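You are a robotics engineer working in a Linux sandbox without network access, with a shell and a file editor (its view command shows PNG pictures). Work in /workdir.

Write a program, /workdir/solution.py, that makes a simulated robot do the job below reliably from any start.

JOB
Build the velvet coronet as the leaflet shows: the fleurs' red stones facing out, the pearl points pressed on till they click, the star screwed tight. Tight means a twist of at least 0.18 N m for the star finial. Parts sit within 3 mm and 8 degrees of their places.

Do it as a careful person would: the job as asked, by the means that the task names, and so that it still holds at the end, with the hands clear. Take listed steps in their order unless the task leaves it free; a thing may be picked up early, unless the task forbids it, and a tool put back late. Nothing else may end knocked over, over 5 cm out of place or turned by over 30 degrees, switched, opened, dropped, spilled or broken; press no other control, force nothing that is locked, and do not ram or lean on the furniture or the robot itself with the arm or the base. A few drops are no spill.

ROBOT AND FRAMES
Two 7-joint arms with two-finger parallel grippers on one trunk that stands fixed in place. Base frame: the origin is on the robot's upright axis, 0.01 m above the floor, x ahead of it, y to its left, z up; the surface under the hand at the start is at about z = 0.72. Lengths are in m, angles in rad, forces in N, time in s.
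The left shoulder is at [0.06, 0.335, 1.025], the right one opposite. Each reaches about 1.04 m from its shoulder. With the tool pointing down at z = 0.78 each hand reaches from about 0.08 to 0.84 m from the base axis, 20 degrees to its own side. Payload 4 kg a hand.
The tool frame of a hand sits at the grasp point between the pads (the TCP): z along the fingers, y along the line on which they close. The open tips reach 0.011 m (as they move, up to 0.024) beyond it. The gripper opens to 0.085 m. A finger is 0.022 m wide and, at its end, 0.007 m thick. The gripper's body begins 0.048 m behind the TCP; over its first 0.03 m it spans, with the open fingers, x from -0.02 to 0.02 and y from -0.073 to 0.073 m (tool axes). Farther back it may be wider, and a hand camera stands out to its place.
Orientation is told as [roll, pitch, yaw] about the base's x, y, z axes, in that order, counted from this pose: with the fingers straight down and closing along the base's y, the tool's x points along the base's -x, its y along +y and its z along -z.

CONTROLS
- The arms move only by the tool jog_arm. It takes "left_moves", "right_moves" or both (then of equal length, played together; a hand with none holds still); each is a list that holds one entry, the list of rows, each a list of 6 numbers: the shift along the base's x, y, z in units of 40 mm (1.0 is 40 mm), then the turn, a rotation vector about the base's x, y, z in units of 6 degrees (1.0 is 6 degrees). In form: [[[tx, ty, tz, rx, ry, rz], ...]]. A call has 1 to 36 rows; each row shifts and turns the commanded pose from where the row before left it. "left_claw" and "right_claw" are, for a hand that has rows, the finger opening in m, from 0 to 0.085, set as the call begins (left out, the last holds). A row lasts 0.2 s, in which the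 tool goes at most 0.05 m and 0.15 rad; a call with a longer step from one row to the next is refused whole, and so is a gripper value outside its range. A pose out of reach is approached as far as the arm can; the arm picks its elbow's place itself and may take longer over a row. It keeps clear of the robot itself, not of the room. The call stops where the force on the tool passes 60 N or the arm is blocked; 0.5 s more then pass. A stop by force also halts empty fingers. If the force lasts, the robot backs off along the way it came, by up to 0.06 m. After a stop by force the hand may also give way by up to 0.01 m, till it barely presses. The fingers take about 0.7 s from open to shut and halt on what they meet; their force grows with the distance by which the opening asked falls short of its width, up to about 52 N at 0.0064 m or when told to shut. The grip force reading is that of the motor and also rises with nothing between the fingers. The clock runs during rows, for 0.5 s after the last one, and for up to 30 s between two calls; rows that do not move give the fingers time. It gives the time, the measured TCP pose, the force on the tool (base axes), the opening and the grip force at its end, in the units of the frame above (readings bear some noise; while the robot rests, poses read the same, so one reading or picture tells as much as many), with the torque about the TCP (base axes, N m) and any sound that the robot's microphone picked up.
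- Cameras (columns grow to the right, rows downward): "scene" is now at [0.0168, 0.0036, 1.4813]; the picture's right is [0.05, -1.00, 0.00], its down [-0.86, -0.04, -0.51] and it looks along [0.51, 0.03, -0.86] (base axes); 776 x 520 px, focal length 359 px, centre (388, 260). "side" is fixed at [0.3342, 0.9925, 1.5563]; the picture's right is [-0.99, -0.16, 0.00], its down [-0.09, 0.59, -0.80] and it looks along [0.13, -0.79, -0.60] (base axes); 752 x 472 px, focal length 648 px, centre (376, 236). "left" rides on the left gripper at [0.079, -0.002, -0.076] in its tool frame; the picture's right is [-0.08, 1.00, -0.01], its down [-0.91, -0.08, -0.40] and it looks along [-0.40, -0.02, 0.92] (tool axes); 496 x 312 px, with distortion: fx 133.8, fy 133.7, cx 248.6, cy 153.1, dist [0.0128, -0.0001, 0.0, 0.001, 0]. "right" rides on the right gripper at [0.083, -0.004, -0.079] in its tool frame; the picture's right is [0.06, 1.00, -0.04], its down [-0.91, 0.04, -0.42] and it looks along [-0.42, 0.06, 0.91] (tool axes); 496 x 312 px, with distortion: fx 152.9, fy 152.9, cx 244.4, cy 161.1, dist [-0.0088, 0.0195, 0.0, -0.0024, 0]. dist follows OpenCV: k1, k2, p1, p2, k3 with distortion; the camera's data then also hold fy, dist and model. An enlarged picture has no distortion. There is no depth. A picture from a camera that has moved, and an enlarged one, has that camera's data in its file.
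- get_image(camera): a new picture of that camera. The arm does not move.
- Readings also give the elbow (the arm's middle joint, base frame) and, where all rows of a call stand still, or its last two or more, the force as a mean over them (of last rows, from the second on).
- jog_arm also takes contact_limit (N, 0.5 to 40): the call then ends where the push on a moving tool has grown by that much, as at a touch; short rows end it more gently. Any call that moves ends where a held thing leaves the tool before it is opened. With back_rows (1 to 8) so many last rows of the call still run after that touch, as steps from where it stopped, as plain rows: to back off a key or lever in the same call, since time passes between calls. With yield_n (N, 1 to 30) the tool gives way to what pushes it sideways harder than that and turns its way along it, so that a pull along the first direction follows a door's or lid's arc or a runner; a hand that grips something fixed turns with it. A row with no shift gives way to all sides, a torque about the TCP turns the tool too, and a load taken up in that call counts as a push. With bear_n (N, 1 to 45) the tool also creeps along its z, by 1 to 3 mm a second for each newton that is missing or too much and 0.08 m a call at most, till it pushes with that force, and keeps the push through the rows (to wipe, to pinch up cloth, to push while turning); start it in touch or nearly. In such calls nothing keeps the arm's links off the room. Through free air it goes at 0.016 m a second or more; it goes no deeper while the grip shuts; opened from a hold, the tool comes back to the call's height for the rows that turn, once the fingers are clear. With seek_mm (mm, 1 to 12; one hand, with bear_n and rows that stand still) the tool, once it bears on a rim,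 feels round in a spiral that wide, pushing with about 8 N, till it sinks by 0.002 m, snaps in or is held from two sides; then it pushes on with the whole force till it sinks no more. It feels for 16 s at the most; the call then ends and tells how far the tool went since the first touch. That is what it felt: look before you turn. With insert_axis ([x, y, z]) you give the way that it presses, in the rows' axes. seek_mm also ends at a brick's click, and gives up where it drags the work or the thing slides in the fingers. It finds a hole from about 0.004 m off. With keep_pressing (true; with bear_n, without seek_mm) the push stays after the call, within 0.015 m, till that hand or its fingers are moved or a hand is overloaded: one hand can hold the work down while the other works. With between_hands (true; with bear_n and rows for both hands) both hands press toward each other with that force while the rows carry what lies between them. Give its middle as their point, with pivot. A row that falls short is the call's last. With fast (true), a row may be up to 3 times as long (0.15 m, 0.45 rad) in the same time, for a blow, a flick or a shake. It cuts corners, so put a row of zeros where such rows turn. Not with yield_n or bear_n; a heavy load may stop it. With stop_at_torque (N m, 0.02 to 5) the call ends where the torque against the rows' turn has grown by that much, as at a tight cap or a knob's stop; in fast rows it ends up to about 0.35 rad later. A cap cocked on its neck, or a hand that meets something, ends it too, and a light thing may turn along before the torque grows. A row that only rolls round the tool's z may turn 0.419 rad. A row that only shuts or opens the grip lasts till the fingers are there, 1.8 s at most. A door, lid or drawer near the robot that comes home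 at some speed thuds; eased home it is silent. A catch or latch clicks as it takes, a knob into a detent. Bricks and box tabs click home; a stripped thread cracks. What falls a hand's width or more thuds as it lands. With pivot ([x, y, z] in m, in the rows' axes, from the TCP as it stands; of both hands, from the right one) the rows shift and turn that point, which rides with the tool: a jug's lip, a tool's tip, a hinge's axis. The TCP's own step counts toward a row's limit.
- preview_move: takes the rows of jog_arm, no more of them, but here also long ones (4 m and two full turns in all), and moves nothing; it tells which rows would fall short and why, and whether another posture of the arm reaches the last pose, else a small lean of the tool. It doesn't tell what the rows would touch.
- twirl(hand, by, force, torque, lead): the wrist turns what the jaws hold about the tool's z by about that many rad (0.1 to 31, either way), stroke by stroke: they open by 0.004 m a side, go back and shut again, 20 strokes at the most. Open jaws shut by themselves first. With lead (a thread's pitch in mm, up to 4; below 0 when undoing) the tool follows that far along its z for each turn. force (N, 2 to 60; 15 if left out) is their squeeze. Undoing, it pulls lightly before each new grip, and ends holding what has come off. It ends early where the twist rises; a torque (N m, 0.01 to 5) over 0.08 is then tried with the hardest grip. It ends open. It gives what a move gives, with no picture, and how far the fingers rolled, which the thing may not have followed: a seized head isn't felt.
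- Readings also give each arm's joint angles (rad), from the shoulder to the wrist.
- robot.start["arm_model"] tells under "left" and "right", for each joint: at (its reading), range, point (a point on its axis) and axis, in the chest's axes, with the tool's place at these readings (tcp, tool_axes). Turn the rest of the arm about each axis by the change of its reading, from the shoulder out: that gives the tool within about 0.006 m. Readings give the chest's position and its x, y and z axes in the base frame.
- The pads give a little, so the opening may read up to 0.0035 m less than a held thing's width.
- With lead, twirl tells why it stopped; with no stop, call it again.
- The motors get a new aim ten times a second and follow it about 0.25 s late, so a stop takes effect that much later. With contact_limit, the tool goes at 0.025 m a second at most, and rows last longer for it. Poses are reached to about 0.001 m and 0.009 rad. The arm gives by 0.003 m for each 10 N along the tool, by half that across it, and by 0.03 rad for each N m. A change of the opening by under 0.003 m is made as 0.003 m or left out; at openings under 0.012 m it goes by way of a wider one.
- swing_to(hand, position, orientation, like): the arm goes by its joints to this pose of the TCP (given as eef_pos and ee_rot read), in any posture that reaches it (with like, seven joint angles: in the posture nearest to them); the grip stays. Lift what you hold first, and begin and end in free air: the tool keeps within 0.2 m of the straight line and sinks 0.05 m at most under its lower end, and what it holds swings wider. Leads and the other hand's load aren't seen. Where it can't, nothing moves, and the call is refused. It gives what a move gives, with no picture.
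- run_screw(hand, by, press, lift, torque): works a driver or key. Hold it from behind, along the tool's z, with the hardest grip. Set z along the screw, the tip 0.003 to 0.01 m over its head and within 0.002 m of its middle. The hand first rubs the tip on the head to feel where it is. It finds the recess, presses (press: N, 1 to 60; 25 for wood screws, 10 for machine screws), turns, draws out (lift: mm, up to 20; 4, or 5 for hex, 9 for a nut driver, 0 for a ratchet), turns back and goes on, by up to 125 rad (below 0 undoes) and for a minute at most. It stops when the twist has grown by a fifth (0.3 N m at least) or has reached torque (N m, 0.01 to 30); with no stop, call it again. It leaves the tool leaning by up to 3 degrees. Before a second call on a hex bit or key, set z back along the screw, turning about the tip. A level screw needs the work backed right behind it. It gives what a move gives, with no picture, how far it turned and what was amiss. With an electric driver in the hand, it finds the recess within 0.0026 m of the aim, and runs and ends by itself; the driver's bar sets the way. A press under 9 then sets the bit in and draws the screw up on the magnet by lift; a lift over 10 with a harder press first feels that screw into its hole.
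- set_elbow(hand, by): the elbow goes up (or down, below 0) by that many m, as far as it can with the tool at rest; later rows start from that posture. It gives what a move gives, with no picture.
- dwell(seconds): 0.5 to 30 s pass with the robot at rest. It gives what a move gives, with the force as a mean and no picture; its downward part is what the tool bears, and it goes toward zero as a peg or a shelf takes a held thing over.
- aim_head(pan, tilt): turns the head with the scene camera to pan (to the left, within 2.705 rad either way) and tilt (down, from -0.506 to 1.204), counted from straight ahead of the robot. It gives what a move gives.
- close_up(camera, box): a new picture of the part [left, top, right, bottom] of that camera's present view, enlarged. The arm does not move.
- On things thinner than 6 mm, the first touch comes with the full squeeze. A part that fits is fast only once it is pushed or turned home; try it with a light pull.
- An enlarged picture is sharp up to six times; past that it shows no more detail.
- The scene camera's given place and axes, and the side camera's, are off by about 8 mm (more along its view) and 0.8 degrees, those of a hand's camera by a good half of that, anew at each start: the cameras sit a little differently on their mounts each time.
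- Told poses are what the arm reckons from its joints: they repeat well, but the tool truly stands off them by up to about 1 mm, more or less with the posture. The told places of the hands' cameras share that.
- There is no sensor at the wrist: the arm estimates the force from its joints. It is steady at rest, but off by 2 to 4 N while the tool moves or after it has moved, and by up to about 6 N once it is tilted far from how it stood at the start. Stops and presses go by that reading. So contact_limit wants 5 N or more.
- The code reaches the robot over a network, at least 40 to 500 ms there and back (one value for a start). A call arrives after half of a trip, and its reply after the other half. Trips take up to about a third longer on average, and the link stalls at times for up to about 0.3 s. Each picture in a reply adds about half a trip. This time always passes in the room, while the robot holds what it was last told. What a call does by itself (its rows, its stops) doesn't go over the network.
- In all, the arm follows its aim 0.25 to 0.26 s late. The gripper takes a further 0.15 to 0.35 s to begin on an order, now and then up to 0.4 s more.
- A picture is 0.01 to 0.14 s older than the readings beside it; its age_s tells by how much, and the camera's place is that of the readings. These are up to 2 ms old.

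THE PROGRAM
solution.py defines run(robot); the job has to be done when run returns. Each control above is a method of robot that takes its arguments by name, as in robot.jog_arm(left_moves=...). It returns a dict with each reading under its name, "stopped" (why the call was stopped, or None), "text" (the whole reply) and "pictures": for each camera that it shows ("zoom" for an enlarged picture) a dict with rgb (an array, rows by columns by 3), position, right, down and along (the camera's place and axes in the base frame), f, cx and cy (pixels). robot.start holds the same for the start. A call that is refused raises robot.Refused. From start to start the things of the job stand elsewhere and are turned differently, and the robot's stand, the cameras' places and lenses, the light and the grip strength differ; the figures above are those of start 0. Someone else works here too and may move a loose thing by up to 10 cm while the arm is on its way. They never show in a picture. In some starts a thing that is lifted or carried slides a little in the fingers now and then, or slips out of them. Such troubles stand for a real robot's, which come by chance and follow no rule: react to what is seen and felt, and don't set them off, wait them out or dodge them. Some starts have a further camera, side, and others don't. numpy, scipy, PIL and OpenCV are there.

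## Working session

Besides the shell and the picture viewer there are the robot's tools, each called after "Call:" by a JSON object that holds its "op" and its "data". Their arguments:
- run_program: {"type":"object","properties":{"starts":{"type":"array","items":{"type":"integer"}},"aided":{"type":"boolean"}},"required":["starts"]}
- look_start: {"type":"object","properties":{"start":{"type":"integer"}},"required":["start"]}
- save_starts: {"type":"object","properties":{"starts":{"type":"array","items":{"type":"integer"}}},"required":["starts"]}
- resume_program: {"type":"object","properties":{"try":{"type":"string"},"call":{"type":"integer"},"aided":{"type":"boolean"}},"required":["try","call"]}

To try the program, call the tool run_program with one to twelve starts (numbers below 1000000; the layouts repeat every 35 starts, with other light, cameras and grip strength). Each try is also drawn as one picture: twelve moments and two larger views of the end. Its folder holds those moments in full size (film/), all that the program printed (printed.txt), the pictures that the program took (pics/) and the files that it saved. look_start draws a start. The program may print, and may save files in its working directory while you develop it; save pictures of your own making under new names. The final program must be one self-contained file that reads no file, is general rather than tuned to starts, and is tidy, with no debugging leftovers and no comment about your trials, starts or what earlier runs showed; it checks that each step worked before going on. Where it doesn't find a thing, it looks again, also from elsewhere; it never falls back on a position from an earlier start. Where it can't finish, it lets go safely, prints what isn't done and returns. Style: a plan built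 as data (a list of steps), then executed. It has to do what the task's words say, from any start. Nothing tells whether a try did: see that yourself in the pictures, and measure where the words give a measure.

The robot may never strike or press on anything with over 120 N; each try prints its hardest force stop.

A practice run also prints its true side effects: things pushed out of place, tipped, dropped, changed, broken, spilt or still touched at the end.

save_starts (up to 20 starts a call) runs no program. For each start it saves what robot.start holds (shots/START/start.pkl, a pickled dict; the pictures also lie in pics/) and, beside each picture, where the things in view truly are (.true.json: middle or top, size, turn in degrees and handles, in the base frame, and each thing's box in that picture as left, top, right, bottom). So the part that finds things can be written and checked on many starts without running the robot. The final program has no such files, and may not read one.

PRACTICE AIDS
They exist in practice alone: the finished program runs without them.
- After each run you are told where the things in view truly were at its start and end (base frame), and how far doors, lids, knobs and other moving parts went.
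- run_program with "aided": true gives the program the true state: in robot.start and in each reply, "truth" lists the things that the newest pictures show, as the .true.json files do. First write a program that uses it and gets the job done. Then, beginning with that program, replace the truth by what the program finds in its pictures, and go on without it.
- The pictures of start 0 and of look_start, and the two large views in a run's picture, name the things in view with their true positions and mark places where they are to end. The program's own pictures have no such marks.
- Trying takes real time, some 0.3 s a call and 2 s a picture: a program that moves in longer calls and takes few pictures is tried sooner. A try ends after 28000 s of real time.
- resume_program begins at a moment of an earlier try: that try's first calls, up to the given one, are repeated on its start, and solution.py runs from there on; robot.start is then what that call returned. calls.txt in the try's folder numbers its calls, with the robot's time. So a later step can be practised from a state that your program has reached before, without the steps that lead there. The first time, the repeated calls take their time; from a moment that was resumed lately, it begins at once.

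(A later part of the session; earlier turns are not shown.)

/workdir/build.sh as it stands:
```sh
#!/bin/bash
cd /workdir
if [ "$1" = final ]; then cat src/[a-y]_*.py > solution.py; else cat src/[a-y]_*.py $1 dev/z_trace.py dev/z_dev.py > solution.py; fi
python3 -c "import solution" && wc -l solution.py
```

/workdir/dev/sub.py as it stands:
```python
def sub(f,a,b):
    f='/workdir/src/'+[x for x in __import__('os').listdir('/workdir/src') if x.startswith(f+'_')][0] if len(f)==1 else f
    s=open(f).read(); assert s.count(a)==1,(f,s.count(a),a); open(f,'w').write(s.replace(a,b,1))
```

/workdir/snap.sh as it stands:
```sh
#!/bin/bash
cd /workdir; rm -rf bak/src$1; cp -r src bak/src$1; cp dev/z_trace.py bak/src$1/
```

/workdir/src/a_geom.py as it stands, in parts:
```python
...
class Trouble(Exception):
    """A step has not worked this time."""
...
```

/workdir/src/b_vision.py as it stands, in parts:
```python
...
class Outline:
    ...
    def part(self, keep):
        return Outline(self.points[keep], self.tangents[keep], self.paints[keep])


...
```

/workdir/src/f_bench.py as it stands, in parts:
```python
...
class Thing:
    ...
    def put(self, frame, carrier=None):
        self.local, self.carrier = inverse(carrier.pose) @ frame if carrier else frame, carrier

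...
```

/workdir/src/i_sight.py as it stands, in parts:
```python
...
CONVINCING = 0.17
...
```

```bash
cd /workdir && cat src/e_parts.py; cat dev/z_trace.py; cat dev/z_dev.py
```

```text
# ---------------------------------------------------------------- the kinds of parts and how to hold them

ROUND = 24
FROM_TOP = DOWN
FROM_SIDE = turn(y=np.pi / 2)
FROM_FACE = turn(z=np.pi / 2) @ FROM_SIDE


@dataclass
class Hold:
    """A family of grips at a point of a part, in mm and degrees.

    One with the use "fit" can put the part in its place, and one with "pass"
    leaves room for the other hand to take it. The tool may reach so far past the
    point, be pitched about the line on which it closes, and be set aside.
    """
    use: str
    point: tuple
    approach: np.ndarray
    pasts: tuple
    pitch: int = 45
    asides: tuple = (0,)


@dataclass(eq=False)
class Grip:
    """A pose of the tool in a part's frame. One with the use "shift" can only move the part to a better spot."""
    use: str
    frame: np.ndarray
    width: float
    cost: float


def surface(model, step):
    """Points about a step apart on the surfaces of a model."""
    points = []
    for solid in model:
        for a, b, c in solid.points[ConvexHull(solid.points).simplices]:
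            u, v = np.meshgrid(*(np.linspace(0, 1, int(1.5 * length(corner - a) / step) + 2) for corner in (b, c)))
            points.append(a + np.c_[u[u + v <= 1], v[u + v <= 1]] @ [b - a, c - a])
    points = np.concatenate([solid.points for solid in model] + points)
    return points[np.unique(np.rint(points / step), axis=0, return_index=True)[1]]


class Kind:
    """A kind of thing, in metres at its true size, with its frame halfway up its axis.

    It looks the same folds times in a turn about that axis. rests are the turns
    (in degrees about x and y) in which it is mostly found and can be set down,
    falls the other ones in which it can lie or lean.
    """

    def __init__(self, name, model, size, folds=1, rests=((0, 0),), falls=(), holds=(), reversible=False,
                 centred=True, grain=2.5):
        heights = np.concatenate([solid.points[:, 2] for solid in model])
        self.half = heights.max() / 2 * size * MM if centred else 0
        self.to_frame = shift(z=-self.half) @ scaled(size * MM)
        self.name, self.size, self.folds, self.reversible, self.grain = name, size, folds, reversible, grain * MM
        self.model = placed(self.to_frame, model)
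        self.corners = np.concatenate([solid.points for solid in self.model])
        self.radius = length(self.corners).max()
        self.twins = [turn(z=2 * np.pi * i / folds) for i in range(folds)]
        self.steady = [self.resting(turn(x * DEG, y * DEG)) @ twin
                       for x, y in rests for twin in self.twins[:1 if folds == ROUND else 2]]
        self.rests, self.falls = self.lying(rests), self.lying(falls)
        self.grips = [grip for hold in holds for grip in self.grips_of(hold) if grip]
        self.outlines = {}

    @cached_property
    def cloud(self):
        return surface(self.model, self.grain)

    @cached_property
    def skin(self):
        return surface(self.model, self.grain / 2)

    def resting(self, frame):
        """The pose, turned like this one, in which the part touches a level floor."""
        rest = pose(rotation=frame[:3, :3])
        return shift(z=-apply(rest, self.corners)[:, 2].min()) @ rest

    def lying(self, turns):
        """Poses on a level floor, with every yaw that makes a difference."""
        poses = []
        for x, y in turns:
            rest = self.resting(turn(x * DEG, y * DEG))
            corners = apply(rest, self.corners)
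            upright = x == y == 0
            span = 2 * np.pi / (self.folds if upright else 1)
            count = 1 if upright and self.folds == ROUND else int(span * length(corners[:, :2]).max() / (4 * MM)) + 1
            poses += [turn(z=span * i / count) @ rest for i in range(count)]
        return poses

    def grip(self, use, tips, cost):
        """The grip that the fingers get from this pose of their tips, if the pads meet the part about squarely."""
        x, y, z = apply(inverse(tips), self.skin).T / MM
        inset = np.minimum(11 - abs(x), -z)
        between = (inset > -1.5) & (abs(y) < 45) & (z > -37)
        low, high = y[between].min(initial=45), y[between].max(initial=-45)
        contacts = [between & (inset > 1) & (abs(y - side) < 0.5) for side in (low, high)]
        if not all(contact.any() for contact in contacts) or high - low > 66:
            return None
        one, other = (np.c_[x[contact], z[contact]] for contact in contacts)
        skew = length(one[:, None] - other).min() / (high - low + 5)
        cost += 3 * ramp(skew, 0.1, 0.35) + 5 * ramp(min(inset[contact].max() for contact in contacts), 4.5, 1)
        width = round(high - low, 1) * MM
        return Grip(use, tips @ shift(y=(low + high) / 2 * MM, z=-tip(width)), width, cost) if skew < 0.35 else None

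    def grips_of(self, hold):
        if hold.approach is FROM_SIDE:
            spins = [(turn(z=spin * DEG), abs(spin) / 30) for spin in (-20, -10, 0, 10, 20)]
        else:
            spins = [(twin, 0) for twin in (self.twins if self.folds > 1 else [np.eye(4), turn(z=np.pi)])]
        flips = (0,) if hold.approach is FROM_TOP and not any(hold.point[:2]) else (0, np.pi)
        for (spin, cost), pitch, past, aside, flip in itertools.product(
                spins, range(-hold.pitch, hold.pitch + 1, 15), hold.pasts, hold.asides, flips):
            tips = (spin @ pose(apply(self.to_frame, hold.point)) @ hold.approach @ turn(y=pitch * DEG)
                    @ shift(x=aside * MM, z=past * MM) @ turn(z=flip))
            yield self.grip(hold.use, tips, cost + 0.4 * hold.pasts.index(past) + 0.08 * abs(aside - hold.asides[0]))

    def outline(self, eye):
        """A rough outline as seen from about that place."""
        key = (*np.rint(6 * unit(eye)), np.rint(2 * np.log(length(eye))))
        if key not in self.outlines:
            self.outlines[key] = outline(self.model, eye, self.radius / 10)
        return self.outlines[key]

    def nearest(self, frame, like):
        """Of the poses that look the same as frame, the one that is turned most like another."""
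        if self.reversible and frame[:3, 2] @ like[:3, 2] < 0:
            frame = frame @ DOWN
        between = frame[:3, :3].T @ like[:3, :3]
        spin = np.arctan2(between[1, 0] - between[0, 1], between[0, 0] + between[1, 1])
        fold = 2 * np.pi / self.folds
        return frame @ turn(z=spin if self.folds == ROUND else fold * np.rint(spin / fold))

    def error(self, frame, goal):
        """The distance and the angle by which a pose is off a goal."""
        way = difference(frame, self.nearest(goal, frame))
        return length(way[:3]), length(way[3:])

    def standard(self, frame):
        """Of the poses that look the same, the one with z upward and, if round, x downward."""
        if self.reversible and frame[2, 2] < 0:
            frame = frame @ DOWN
        if self.folds == ROUND:
            frame = frame @ turn(z=np.arctan2(-frame[2, 1], -frame[2, 0]))
        return frame


def catalogue(size):
    edges = (0, 4, -4, 7.5, -7.5)
    fleur = [Hold("fit", (0, 0, 48), FROM_TOP, (8, 5)), Hold("pass", (0, 0, 16.2), FROM_FACE, (3, 1.3), 15, (7,))]
    pearl = [Hold("fit", (0, 0, 26.6), FROM_TOP, (8,)), Hold("pass", (0, 0, 7), FROM_SIDE, (3.5, 2.5), 30, (5.5, 4))]
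    star = [Hold("fit", (0, 0, 26), FROM_TOP, (8, 6.5, 3)), Hold("pass", (0, 0, 7.4), FROM_FACE, (4, 2.5), 30, (6,))]
    dome = [Hold("fit", (0, 0, 68), FROM_TOP, (5,))]
    collar = [Hold("fit", (0, 0, 4.8), FROM_TOP, (3.3, 2), asides=edges),
              Hold("pass", (0, 0, 4.8), FROM_SIDE, (4,), 30, (6,))]
    orb = [Hold("fit", (0, 0, 13.3), FROM_TOP, (7, 4), asides=edges),
           Hold("pass", (0, 0, 13.3), FROM_SIDE, (4,), 45, (7,))]

    def arch(name, model, rise):
        holds = [Hold("fit", (31, 0, 81.3 + rise), FROM_TOP, (7,)),
                 Hold("pass", (59.2, 0, 35), FROM_FACE, (4,), 15)]
        return Kind(name, model, size, 2, falls=((86, 0),), holds=holds)

    kinds = [Kind("dome", dome_model(), size, ROUND, falls=((0, 25), (0, 90), (0, 150)), holds=dome, grain=4),
             arch("silver arch", silver_arch_model(), 0),
             arch("gold arch", gold_arch_model(), 5.7),
             Kind("orb", orb_model(), size, ROUND, falls=((0, 35), (0, 70), (0, 90)), holds=orb, reversible=True),
             Kind("fleur", fleur_model(), size, 1, ((0, 0), (90, 0)), ((-83, 0), (-97, 0)), fleur),
             Kind("pearl point", pearl_model(), size, ROUND, ((0, 0), (0, 88)), ((0, 65), (0, 115)), pearl),
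             Kind("star", star_model(), size, 2, ((0, 0), (100, 0)), ((120, 0), (82, 0), (60, 0), (0, 72), (0, 144)), star),
             Kind("collar", collar_model(), size, ROUND, falls=((0, 32), (0, 60)), holds=collar, reversible=True)]
    return {kind.name: kind for kind in kinds}

import re as re_
TRACE=[]
def log(*a):
    r=globals().get('REC'); n=(r.i if 'i' in vars(r) else len(r.log)) if r else 0
    TRACE.append('[%d] '%n+' '.join('%.2f'%x if isinstance(x,(float,np.floating)) else '('+' '.join('%.1f'%v for v in x)+')' if isinstance(x,np.ndarray) else str(x) for x in a))
    if globals().get('ECHO'): print(TRACE[-1])
def spy(owner,name,after=None,before=None):
    if not isinstance(owner,dict) and isinstance(vars(owner)[name],staticmethod): setattr(owner,name,lambda s,*a,f0=getattr(owner,name):f0(*a))
    f=owner[name] if isinstance(owner,dict) else getattr(owner,name)
    def g(*a,**k):
        b=before(*a,**k) if before else None
        r=f(*a,**k)
        if after: after(r,b,*a,**k)
        return r
    if isinstance(owner,dict): owner[name]=g
    else: setattr(owner,name,g)
TN={'fleur':'gold fleur','dome':'velvet dome','collar':'gold collar','orb':'blue orb','star':'star finial','band':'coronet band'}
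def yaw_of(T): return float(np.degrees(np.arctan2(T[1,0],T[0,0])))
def tilt_of(T): return int(round(np.degrees(np.arccos(np.clip(T[2,2],-1,1)))))
U=np.array([1e3]*3+[1/DEG]*3)
def vs(p):
    if not p.known: return 'LOST'
    c=[t for t in (REC.truth or []) if t['name']==TN.get(p.kind.name,p.kind.name)]
    if not c: return 't%d'%tilt_of(p.pose)
    q=apply(p.pose,(p.kind.corners.min(0)+p.kind.corners.max(0))/2); t=min(c,key=lambda t:length(t['centre']-q))
    return 'e(%.1f %.1f %.1f)'%tuple((q-t['centre'])*1e3)+' t%d/%d'%(tilt_of(p.pose),t['tilt'])
def brd(b,p): return apply(inverse(b.board.pose),p.position)*1e3 if p.known else ''
def merit(S,p,views): return S.judged(p.kind,[S.screened(v,p) for v in views],p.pose,np.multiply(IN_PLACE,.6))[0] if p.known else 0.
def low(b,p):
    c=apply(p.pose,p.kind.corners); return float((c[:,2]-b.level(c)).min()*1e3)
def rs(r): return '%s %s tilt%d w%.0f open%.0f cost %.1f'%(r.arm.hand,r.grip.use,180-tilt_of(r.tool),r.grip.width*1e3,r.opening*1e3,r.cost)
def intool(arm,a,b): return along(inverse(arm.pose),difference(a,b))*U
_ti=Trouble.__init__
def _t(s,*a): _ti(s,*a); log('TROUBLE',*a)
Trouble.__init__=_t
spy(globals(),'take_bearings',lambda r,_,*a:log('bearings k',r[0].size*100,vs(r[0].band),'table',(difference(np.eye(4),inverse(r[0].board.pose)@r[0].table)*U)[[0,1,5]]))
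spy(Sight,'survey',lambda r,_,S,*a:log('survey',*[p.kind.name[:2]+':'+('%.0f,%.0f'%tuple(brd(S.bench,p)[:2]) if p.known else 'MISS') for p in S.bench.loose()]))
spy(Sight,'inspect',lambda r,_,S,p,views,*a:log(' inspect',p.kind.name,brd(S.bench,p),merit(S,p,views),vs(p)))
spy(Sight,'confirm',lambda r,b,S,p,views:log(' confirm',difference(b,p.pose)*U,merit(S,p,views[-1:]),'low',low(S.bench,p),vs(p)),lambda S,p,v:p.pose)
#spy(Sight,'measure',lambda r,b,S,arm:log(' measure',intool(arm,b,arm.load.pose),merit(S,arm.load,[r]),vs(arm.load)),lambda S,arm:arm.load.pose)
spy(Sight,'take_aim',lambda r,b,S,arm:log(' aim',intool(arm,arm.pose@b[0],arm.load.pose),'band',(difference(b[1],S.bench.band.pose)*U)[[0,1,5]],vs(S.bench.band),'part',vs(arm.load)),lambda S,arm:(arm.load.local,S.bench.band.pose))
spy(Sight,'sees_in_place',lambda r,_,S,p,views:log(' inplace',r,*(lambda m,f:(m,difference(p.pose,f)*U))(*S.judged(p.kind,[S.screened(v,p) for v in views],p.pose,FROM_NEAR)),vs(p)))
spy(Fitter,'mount',None,lambda F,st:log('STEP',st,'clock',F.rig.readings['clock']))
spy(Fitter,'close_in',lambda r,_,F,re:log(' gripped',re.arm.opening*1e3,difference(re.tool,re.arm.pose)*U),lambda F,re:log(' close_in',rs(re)))
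spy(Fitter,'hand_over',None,lambda F,re:log(' hand_over',apply(inverse(F.bench.board.pose),re.frame[:3,3])*1e3))
spy(Planner,'laying',lambda re,_,P,*a:log(' laying',*((rs(re),apply(inverse(P.bench.board.pose),re.frame[:3,3])*1e3) if re else ['NONE'])))
spy(Fitter,'insert',lambda r,_,F,st,re:log(' inserted',difference(re.tool,re.arm.pose)*U,'F',re.arm.reading('force')),lambda F,st,re:log(' insert',rs(re)))
spy(Fitter,'twist',lambda r,b,F,arm,a,**k:log(' twist',a/DEG,'did',(b-yaw_of(arm.pose))%360,'z',(arm.load.position[2]-arm.load.kind.half-F.bench.band.position[2])/F.bench.mm,'yaw',(yaw_of(arm.load.pose)-yaw_of(F.bench.band.pose))%180,'T',float(arm.reading('ft_torque')[2]),'F',arm.reading('force'),'w',arm.opening*1e3,'j7',float(arm.reading('joint angles')[6])),lambda F,arm,*a,**k:yaw_of(arm.pose))
spy(Arm,'bear',lambda r,b,arm,f,*a:f>40 and log(' bear',difference(b,arm.pose)*U,'F',arm.reading('force')),lambda arm,*a:arm.pose)
spy(Rig,'call',lambda r,_,rig,c,**k:(r.get('stopped') or r.get('heard') or 'out of reach' in r['text'] or 'fall short' in r['text']) and log('  !',c,(r.get('stopped') or '').split(': ',1)[-1].split(';')[0].replace('the force on the tool changed by as much as was asked','touch')[:70],r.get('heard') or '',*[re_.sub(r'(, \d+)+','',l)[:160] for l in r['text'].split('\n') if 'reach' in l or 'short' in l]))
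STATES=[]
def note(tag,rig,b,**more):
    r=globals().get('REC'); n=(r.i if 'i' in vars(r) else len(r.log))
    nm=lambda c:None if c is None else getattr(c,'hand','band')
    for k,v in list(more.items()):
        if isinstance(v,Reach): more[k]=dict(arm=v.arm.hand,grip=vars(v.grip),frame=v.frame,opening=v.opening,cost=v.cost) if v.arm else None
    STATES.append(dict(n=n,tag=tag,band=b.band.pose,board=b.board.pose,size=b.size,leaflet=b.leaflet.pose,table=b.table,parts=[(p.local,nm(p.carrier)) for p in b.parts],
        readings={k:v for k,v in rig.readings.items() if k!='pictures'},arms={h:(a.offset,a.aim,b.parts.index(a.load) if a.load else None,a.grip and vars(a.grip)) for h,a in rig.arms.items()},
        cams={k:c.correction for k,c in rig.cameras.items()},**more))
spy(Planner,'fetching',lambda r,_,P,f:note('fetch',P.arms[0].rig,P.bench,reach=r,frame=f,seat=P.seats[0],kind=P.kind.name))
spy(Fitter,'close_in',None,lambda F,re:note('close_in',F.rig,F.bench,reach=re))
spy(Fitter,'insert',None,lambda F,st,re:note('insert',F.rig,F.bench,reach=re,step=PLAN.index(st)))
spy(Fitter,'mount',None,lambda F,st:note('mount',F.rig,F.bench,step=PLAN.index(st)))
spy(Mover,'travel',None,lambda M,arm,*g,opening=None:note('travel',M.rig,M.bench,hand=arm.hand,goals=g,opening=opening))
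for _n in ('inspect','confirm','sees_in_place'): spy(Sight,_n,None,lambda S,p,v,*a,_n=_n:note(_n,S.rig,S.bench,part=S.bench.parts.index(p),views=[x.key for x in v]))
def ncall(*a): return REC.i if 'i' in vars(REC) else len(REC.log)
def _key(v,b,cam,*a): v.key=(cam.name,range(b,ncall()),[s.points for s in v.blinds],v.pose)
spy(Camera,'look',_key,ncall)


# ---------------------------------------------------------------- DEV ONLY
import pickle, time, os, traceback
np.set_printoptions(precision=3, suppress=True, linewidth=200)
class Recorder:
    def __init__(s, robot):
        s._r=robot; s.start=robot.start; s.Refused=robot.Refused; s.log=[]; s.truth={}; s.wait=0
        s._note(robot.start)
    def _note(s,rep):
        if rep.get('truth'): s.truth=rep['truth']
    def __getattr__(s,name):
        if name.startswith('_'): raise AttributeError(name)
        def f(**a):
            t=time.time()
            try: rep=getattr(s._r,name)(**a)
            except s.Refused as e:
                s.log.append((name,a,str(e))); raise
            s.wait+=time.time()-t; rep=dict(rep,real=time.time()-t)
            s._note(rep); s.log.append((name,a,strip(rep))); return rep
        return f
def strip(rep):
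    d=dict(rep); d['pictures']={k:{**p,'rgb':cv2.imencode('.png',p['rgb'],[cv2.IMWRITE_PNG_COMPRESSION,1])[1]} for k,p in rep.get('pictures',{}).items()}
    return d
_run=run
def run(robot):
    global REC
    REC=Recorder(robot); t=time.time()
    try: _run(REC)
    except Exception: print('CRASH',traceback.format_exc()[-900:])
    finally:
        pickle.dump((strip(robot.start),REC.log),open('rec.pkl','wb'))
        pickle.dump(STATES,open('states.pkl','wb'))
        open('trace.txt','w').write('\n'.join(TRACE)+'\n')
        print('real %.0f wait %.0f cpu %.0f calls %d pics %d'%(time.time()-t,REC.wait,time.process_time(),len(REC.log),sum(n=='close_up' for n,_,_ in REC.log)))
```

```bash
cd /workdir && grep -c " aim " runs/02[0-6]_*/trace.txt | awk -F: '{s+=$2} END {print s}'; grep " aim (-\?0.0 -\?0.0 -\?0.0 -\?0.0 -\?0.0 -\?0.0)" runs/02[0-6]_*/trace.txt | cut -c1-200; ls runs | tail -30 | tr '\n' ' '; df -h . | tail -1
```

```text
595
runs/022_start12/trace.txt:[376]  aim (0.0 0.0 0.0 0.0 0.0 0.0) band (1.1 -0.1 -0.2) e(-0.4 -0.5 0.6) t0/0 part e(-0.3 0.4 -57.9) t0/15
runs/022_start12/trace.txt:[408]  aim (0.0 0.0 0.0 0.0 0.0 0.0) band (-0.5 -0.4 -0.0) e(-0.8 -0.8 0.5) t0/0 part e(-0.8 0.0 -57.4) t0/16
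runs/026_start35/trace.txt:[180]  aim (0.0 0.0 0.0 0.0 0.0 0.0) band (-0.0 0.0 -0.3) e(0.3 1.0 1.1) t0/0 part e(-0.3 3.9 -0.0) t0/1
runs/026_start40/trace.txt:[305]  aim (0.0 0.0 0.0 0.0 0.0 0.0) band (0.2 0.7 0.1) e(0.6 0.5 1.2) t0/0 part e(0.3 -3.3 -60.6) t0/42
runs/026_start40/trace.txt:[337]  aim (0.0 0.0 0.0 0.0 0.0 0.0) band (-0.0 -0.5 -0.0) e(0.6 0.0 1.2) t0/0 part e(-2.4 1.0 -59.9) t0/42
022_start4 022_start5 022_start6 022_start8 023_start14 023_start15 023_start16 023_start18 023_start19 023_start37 023_start41 023_start42 023_start44 023_start47 023_start48 023_start6 024_start41 025_start41 026_start35 026_start36 026_start38 026_start39 026_start40 026_start45 026_start49 026_start50 026_start51 026_start53 026_start54 026_start72 /dev/vda        252G  7.5G   74G  10% /
```

```bash
cd /workdir && cat src/a_geom.py src/f_bench.py
```

```text
"""Builds the velvet coronet with two arms.

Things are found by fitting the outlines of small solid models to enlarged
pictures. Poses are 4 x 4 matrices in metres. The board's frame has its origin
under the post, x to the robot's right and y away from it.
"""
import copy
import itertools
from contextlib import suppress
from dataclasses import dataclass, replace
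from functools import cached_property, lru_cache

import cv2
import numpy as np
from scipy import ndimage
from scipy.optimize import least_squares
from scipy.spatial import ConvexHull, cKDTree
from scipy.spatial.transform import Rotation

MM = 0.001
DEG = np.pi / 180
HANDS = ("left", "right")
OTHER = {"left": "right", "right": "left"}
SIDE = {"left": 1, "right": -1}


class Trouble(Exception):
    """A step has not worked this time."""


# ---------------------------------------------------------------- poses

def pose(position=(0, 0, 0), rotation=None):
    result = np.eye(4)
    result[:3, 3] = position
    if rotation is not None:
        result[:3, :3] = rotation
    return result


def shift(x=0.0, y=0.0, z=0.0):
    return pose((x, y, z))


def turn(x=0.0, y=0.0, z=0.0):
    return nudge((0, 0, 0, x, y, z))


def nudge(six):
    """The pose of a shift and a rotation vector."""
    return pose(six[:3], cv2.Rodrigues(np.array(six[3:6], float))[0])


def inverse(frame):
    return np.linalg.inv(frame)


def apply(frame, points):
    return np.asarray(points) @ frame[:3, :3].T + frame[:3, 3]


def difference(start, goal):
    """Shift and rotation vector, in the base's axes, from start to goal."""
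    spin = Rotation.from_matrix(goal[:3, :3] @ start[:3, :3].T).as_rotvec()
    return np.r_[goal[:3, 3] - start[:3, 3], spin]


def heading(frame):
    return np.arctan2(frame[1, 0], frame[0, 0])


def close(one, other, distance, angle):
    way = difference(one, other)
    return length(way[:3]) < distance and length(way[3:]) < angle


def moved(frame, six):
    """The frame, shifted, and turned about its own origin, in the base's axes."""
    return pose(frame[:3, 3] + six[:3], nudge(six)[:3, :3] @ frame[:3, :3])


def along(axes, six):
    """A shift and a rotation vector along the axes of a pose, in the base's axes."""
    return (np.reshape(six, (2, 3)) @ axes[:3, :3].T).ravel()


def length(vectors):
    return np.linalg.norm(vectors, axis=-1)


def unit(vectors):
    return vectors / (length(vectors)[..., None] + 1e-12)


def first(entry):
    return entry[0]


def ramp(value, zero, one):
    return np.clip((value - zero) / (one - zero), 0, 1)


DOWN = turn(y=np.pi)


# ---------------------------------------------------------------- what stands where

BOX_CORNERS = np.array(list(itertools.product((0, 1), repeat=3)))


class Thing:
    """A thing whose pose is kept in the frame of what carries it: an arm, the band, or else the base."""

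    def __init__(self, kind, frame=None):
        self.kind, self.local, self.carrier = kind, frame, None

    @property
    def known(self):
        return self.local is not None

    @property
    def pose(self):
        return self.carrier.pose @ self.local if self.carrier else self.local

    @property
    def position(self):
        return self.pose[:3, 3]

    def put(self, frame, carrier=None):
        self.local, self.carrier = inverse(carrier.pose) @ frame if carrier else frame, carrier

    def solids(self):
        return placed(self.pose, self.kind.model)

    def surroundings(self, margin):
        """The corners of a box round the thing."""
        span = np.array([self.kind.corners.min(0) - margin, self.kind.corners.max(0) + margin])
        return apply(self.pose, span[BOX_CORNERS, range(3)])


def near(boxes, frame, cloud, within):
    """The points of a cloud (rows of x, y and z) that may lie within a distance of the boxes, in the boxes' frame."""
    back = inverse(frame).astype(np.float32)
    cloud = back[:3, :3] @ cloud + back[:3, 3:]
    low, high = (boxes[:, 0].min(0) - within).tolist(), (boxes[:, 1].max(0) + within).tolist()
    return cloud.compress(np.all([(a < row) & (row < b) for a, row, b in zip(low, cloud, high)], axis=0), axis=1)


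def gap(boxes, cloud, most):
    """The least distance, along any axis, from boxes to a cloud; below zero for a point inside."""
    middles, halves = (np.float32(0.5 * (boxes[:, 1] + side * boxes[:, 0])).T[..., None] for side in (1, -1))
    return float((abs(cloud[:, None] - middles) - halves).max(0).min(initial=most))


def cloud_of(*points):
    return np.ascontiguousarray(np.concatenate(points).T, np.float32)


@lru_cache(maxsize=None)
def hand_cloud(millimetres):
    return surface([block(*box.T, "robot") for box in hand_boxes(millimetres * MM, millimetres * MM)], 7 * MM)


class Bench:
    """The band, the board, the parts and the furniture round them."""

    def __init__(self, band, board, size, names=()):
        self.size, self.mm = size, size * MM
        self.band = Thing(Kind("band", band_model(), size, 4, centred=False, grain=4), band)
        self.board = Thing(Kind("board", felt_model(), size, 2, centred=False), board)
        self.stands = Kind("stands", stands_model(), size, centred=False, grain=3)
        corners = np.array([(1, 1), (1, -1), (-1, -1), (-1, 1), (1, 1)]) * FELT * self.mm
        edge = np.concatenate([np.linspace(a, b, int(length(b - a) / (3 * MM))) for a, b in zip(corners, corners[1:])])
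        self.board_cloud = np.r_[self.stands.cloud, np.c_[edge, np.zeros(len(edge))]]
        self.leaflet, self.table, self.furniture = None, None, np.zeros((0, 3))
        self.kinds = catalogue(size) if names else {}
        self.parts = [Thing(self.kinds[name]) for name in names]

    def furnish(self, leaflet, table):
        self.leaflet, self.table = leaflet, table
        rack = block((13, 48), (-5, 290), (-20, 236), "steel")
        self.furniture = np.r_[apply(table, surface([rack], 6) * MM),
                               apply(leaflet.pose @ shift(y=-5 * MM), leaflet.kind.cloud)]

    def loose(self, name=None):
        return [part for part in self.parts if not part.carrier and name in (None, part.kind.name)]

    def known(self, *but):
        return [thing for thing in (self.band, *self.parts) if thing.known and thing not in but]

    def missing(self, kind):
        return [part for part in self.parts if part.kind is kind and not part.known]

    def homes(self, kind):
        """The poses that a kind of part can have in the board's narrow stands."""
        return [self.board.pose @ shift(x * self.mm, y * self.mm, kind.half) @ turn(z=side * np.pi / 2)
                for x, y in FLEUR_STANDS for side in (-1, 1) if kind.name == "fleur"]

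    def on_table(self, points):
        x, y, _ = apply(inverse(self.table), points).T / MM
        across, back, _ = apply(inverse(self.leaflet.pose), points).T
        return (-TABLE[0] < x) & (x < 0) & (abs(y) < TABLE[1]) & ((back < 0) | (abs(across) > 0.21))

    def on_felt(self, points, margin=0.0):
        return np.all(abs(apply(inverse(self.board.pose), points)[..., :2]) < np.multiply(FELT, self.mm) + margin, -1)

    def level(self, points):
        """The height of the table, the felt or the band's floor under each point."""
        in_band = length((points - self.band.position)[..., :2]) < RIM * self.mm
        heights = np.where(in_band, BAND_FLOOR, np.where(self.on_felt(points), 0, -BOARD_THICKNESS))
        return self.board.position[2] + self.mm * heights

    def obstacles(self, *but):
        """Points on all that a hand has to keep off."""
        return cloud_of(*(apply(thing.pose, thing.kind.cloud) for thing in self.known(*but)),
                        apply(self.board.pose, self.board_cloud), self.furniture)

    def headroom(self, boxes, tool):
        """How high the boxes stay above what is under them."""
        corners = apply(tool, boxes[:, BOX_CORNERS, range(3)])
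        return (corners[..., 2] - self.level(corners)).min()

    def clearance(self, boxes, tool, obstacles):
        return min(gap(boxes, near(boxes, tool, obstacles, 0.04), 0.04), self.headroom(boxes, tool))
```

```bash
cd /workdir && grep -n "" runs/022_start12/trace.txt | awk -F'[][]' '$2>=320 && $2<=480' | cut -d: -f2- | cut -c1-170 | grep -v "! jog_arm touch" | head -50; echo; awk -F'[][]' '$2>=270 && $2<=480' runs/026_start40/trace.txt | cut -c1-170 | grep -v "! jog_arm touch" | head -60
```

```text
[321]  confirm (0.1 0.5 -0.3 -0.7 0.7 -0.1) 0.72 low 75.44 e(-0.2 -0.4 -0.5) t56/56
[321]  close_in left fit tilt56 w13 open27 cost 0.8
[323]  gripped 13.20 (0.4 0.0 1.0 -0.2 -0.0 0.2)
[335]  aim (-0.1 0.2 -0.5 0.5 1.0 -0.1) band (0.4 -0.5 -0.7) e(-0.4 -0.3 0.6) t0/0 part e(0.1 -0.3 0.4) t1/1
[335]  insert left fit tilt1 w13 open27 cost 0.0
[337]  inserted (0.2 -0.3 -0.1 0.2 -0.2 0.0) F (-0.5 -0.4 1.5)
[337]  bear (0.0 0.0 0.0 0.0 0.0 0.0) F (-0.5 -0.4 1.5)
[342]  inplace True 0.59 (1.0 -0.4 -0.4 0.0 -0.2 0.6) e(-1.3 0.1 0.1) t0/0
[342] STEP the pearl point at 315 degrees clock 630.80
[350]  inspect pearl point (328.9 -97.2 -1.7) 0.38 e(0.0 0.4 -0.7) t86/88
[350]  inspect collar (290.5 -115.4 5.4) 0.62 e(-0.5 0.0 0.4) t3/0
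[353]  confirm (0.2 -0.1 -0.1 -1.8 -1.1 -0.5) 0.37 low -0.01 e(0.2 0.3 -0.8) t87/88
[353]  close_in left pass tilt3 w12 open26 cost 4.5
[355]  gripped 12.00 (-0.5 -0.2 0.0 -0.0 -0.0 -0.0)
[356]  hand_over (150.0 -70.0 90.0)
[362]  confirm (-0.2 -0.3 0.4 0.7 0.6 -1.3) 0.69 low 73.65 e(0.0 0.4 0.3) t46/46
[362]  close_in right fit tilt46 w13 open27 cost 0.9
[364]  gripped 13.20 (0.6 1.2 -0.0 0.1 0.2 0.2)
[376]  aim (0.0 0.0 0.0 0.0 0.0 0.0) band (1.1 -0.1 -0.2) e(-0.4 -0.5 0.6) t0/0 part e(-0.3 0.4 -57.9) t0/15
[376]  insert right fit tilt0 w13 open27 cost 0.0
[398] TROUBLE the pearl point at 315 degrees has not gone in
[398] STEP the pearl point at 315 degrees clock 740.70
[408]  aim (0.0 0.0 0.0 0.0 0.0 0.0) band (-0.5 -0.4 -0.0) e(-0.8 -0.8 0.5) t0/0 part e(-0.8 0.0 -57.4) t0/16
[408]  insert right fit tilt0 w13 open27 cost 0.0
[430] TROUBLE the pearl point at 315 degrees has not gone in
[430] STEP the pearl point at 315 degrees clock 787.60
[430]  laying right shift tilt0 w13 open27 cost 1.0 (230.0 -90.0 17.5)
[446]  inspect pearl point (239.7 -75.7 7.0) 0.62 e(-0.3 -0.0 -0.0) t87/88
[451]  confirm (-0.1 -0.2 -0.1 1.3 0.1 -0.2) 0.67 low 0.47 e(-0.4 -0.3 -0.1) t89/88
[451]  close_in right pass tilt2 w12 open26 cost 4.2
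[453]  gripped 12.00 (0.6 0.1 -0.2 0.1 0.1 0.1)
[454]  hand_over (150.0 -70.0 90.0)
[460]  confirm (-0.2 0.3 -0.4 0.8 2.1 0.2) 0.72 low 76.08 e(0.3 0.0 -0.7) t55/55
[460]  close_in left fit tilt55 w13 open27 cost 0.9
[462]  gripped 13.20 (-0.3 0.5 -1.2 -0.1 -0.3 -0.2)
[474]  aim (0.5 -0.0 0.3 1.1 1.0 -0.0) band (0.4 0.2 0.7) e(-0.4 -0.6 0.4) t0/0 part e(-0.4 -0.0 -0.6) t2/1
[474]  insert left fit tilt1 w13 open27 cost 0.0

[271]  inplace True 0.53 (-0.3 0.2 0.2 -0.5 -0.3 -3.5) e(-0.3 -0.6 -0.4) t0/0
[271] STEP the pearl point at 225 degrees clock 447.40
[279]  inspect pearl point (201.7 -127.0 6.9) 0.57 e(-0.4 -0.1 -0.1) t86/88
[282]  confirm (-0.1 0.3 0.2 1.2 -1.4 1.4) 0.58 low 0.29 e(-0.5 0.2 0.1) t88/88
[282]  close_in left pass tilt11 w12 open16 cost 6.3
[284]  gripped 12.40 (-0.4 -0.3 0.3 -0.1 -0.0 -0.2)
[285]  hand_over (220.0 -70.0 90.0)
[291]  confirm (0.7 1.1 0.1 -0.2 -0.1 -0.1) 0.52 low 75.47 e(-0.0 1.7 -0.5) t55/55
[291]  close_in right fit tilt55 w14 open28 cost 0.9
[293]  gripped 14.00 (0.6 0.2 -0.8 -0.2 0.1 0.1)
[305]  aim (0.0 0.0 0.0 0.0 0.0 0.0) band (0.2 0.7 0.1) e(0.6 0.5 1.2) t0/0 part e(0.3 -3.3 -60.6) t0/42
[305]  insert right fit tilt0 w14 open28 cost 0.1
[327] TROUBLE the pearl point at 225 degrees has not gone in
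[327] STEP the pearl point at 225 degrees clock 550.80
[337]  aim (0.0 0.0 0.0 0.0 0.0 0.0) band (-0.0 -0.5 -0.0) e(0.6 0.0 1.2) t0/0 part e(-2.4 1.0 -59.9) t0/42
[337]  insert right fit tilt0 w14 open28 cost 0.1
[359] TROUBLE the pearl point at 225 degrees has not gone in
[359] STEP the pearl point at 225 degrees clock 603.40
[359]  laying right shift tilt0 w14 open28 cost 1.0 (90.0 -100.0 18.5)
[373]  inspect pearl point (104.7 -114.3 4.6) 0.43 e(0.1 -1.5 -2.4) t72/88
[378]  confirm (-0.3 1.2 2.9 10.2 -13.5 5.0) 0.81 low 0.67 e(-0.3 -0.3 0.5) t89/88
[378]  close_in left shift tilt0 w14 open22 cost 11.1
[380]  gripped 14.00 (1.0 -0.7 0.4 0.3 0.1 0.1)
[381]  laying left shift tilt1 w14 open22 cost 5.9 (90.0 -100.0 7.9)
[395]  inspect pearl point (91.4 -98.4 5.1) 0.48 e(0.0 -1.4 -1.9) t76/88
[400]  confirm (-0.7 1.2 2.0 9.5 -8.7 5.8) 0.83 low 0.21 e(-0.7 -0.2 0.0) t88/88
[400]  close_in left shift tilt0 w14 open28 cost 10.5
[402]  gripped 14.00 (-0.3 -0.5 0.2 0.1 -0.1 -0.0)
[403]  laying left shift tilt1 w14 open28 cost 5.6 (90.0 -100.0 7.8)
[417]  inspect pearl point (91.5 -98.5 7.1) 0.51 e(-0.1 -0.5 0.1) t85/88
[422]  confirm (-0.8 0.1 0.2 2.9 -2.9 1.1) 0.76 low 0.32 e(-0.8 -0.4 0.3) t90/88
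[422]  close_in left pass tilt5 w12 open26 cost 4.5
[424]  gripped 12.40 (1.1 -0.1 -0.7 0.2 0.0 -0.0)
[425]  hand_over (220.0 -70.0 90.0)
[431]  confirm (-0.4 -0.4 -0.2 -1.4 -0.1 -0.2) 0.69 low 74.11 e(-0.9 -0.6 -0.6) t54/53
[431]  close_in right fit tilt54 w14 open28 cost 0.9
[433]  gripped 14.00 (-0.1 -0.6 -0.2 -0.1 0.1 0.3)
[445]  aim (0.7 0.1 0.4 -0.2 0.2 0.0) band (-0.2 0.5 0.1) e(0.4 0.5 1.2) t0/0 part e(0.0 0.4 -0.9) t0/0
[445]  insert right fit tilt1 w14 open28 cost 0.0
[447]  inserted (-0.4 -0.1 0.7 -0.0 0.2 0.1) F (2.3 1.4 1.9)
[453]   ! jog_arm  snap
[453]  bear (0.0 -0.2 -1.3 0.3 -0.0 -0.4) F (3.3 1.6 42.5)
[458]  inplace True 0.54 (0.3 0.1 0.5 -0.1 0.1 1.9) e(-0.3 0.6 -0.3) t0/0
[458] STEP the pearl point at 315 degrees clock 782.60
[467]  inspect pearl point (310.0 -77.1 7.6) 0.67 e(-0.2 -0.1 0.6) t90/88
[467]  inspect collar (315.6 -33.1 5.2) 0.63 e(0.2 -0.2 0.1) t1/0
[470]  confirm (0.3 -0.2 -0.2 -0.1 0.4 -0.1) 0.55 low 0.37 e(0.0 -0.3 0.3) t89/88
[470]  close_in left pass tilt18 w12 open16 cost 6.1
[472]  gripped 12.40 (-0.1 -0.6 0.0 -0.0 -0.0 0.0)
[473]  hand_over (220.0 -70.0 90.0)
[479]  confirm (0.5 -0.3 0.3 -1.7 -0.4 -0.3) 0.53 low 73.05 e(0.3 -0.4 0.0) t33/34
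[479]  close_in right fit tilt33 w14 open28 cost 1.1
```

```bash
cd /workdir/dev && cat > e29.py <<'EOF'
from sub import sub
sub('i', """        if merit > 0.7 * CONVINCING:
            part.put(frame, arm)
""", """        if merit < 0.7 * CONVINCING:
            raise Trouble(f"the {kind.name} cannot be made out in the fingers")
        part.put(frame, arm)
""")
EOF
python3 e29.py; cd ..; ./build.sh && ./snap.sh 027
```

```text
2450 solution.py
```

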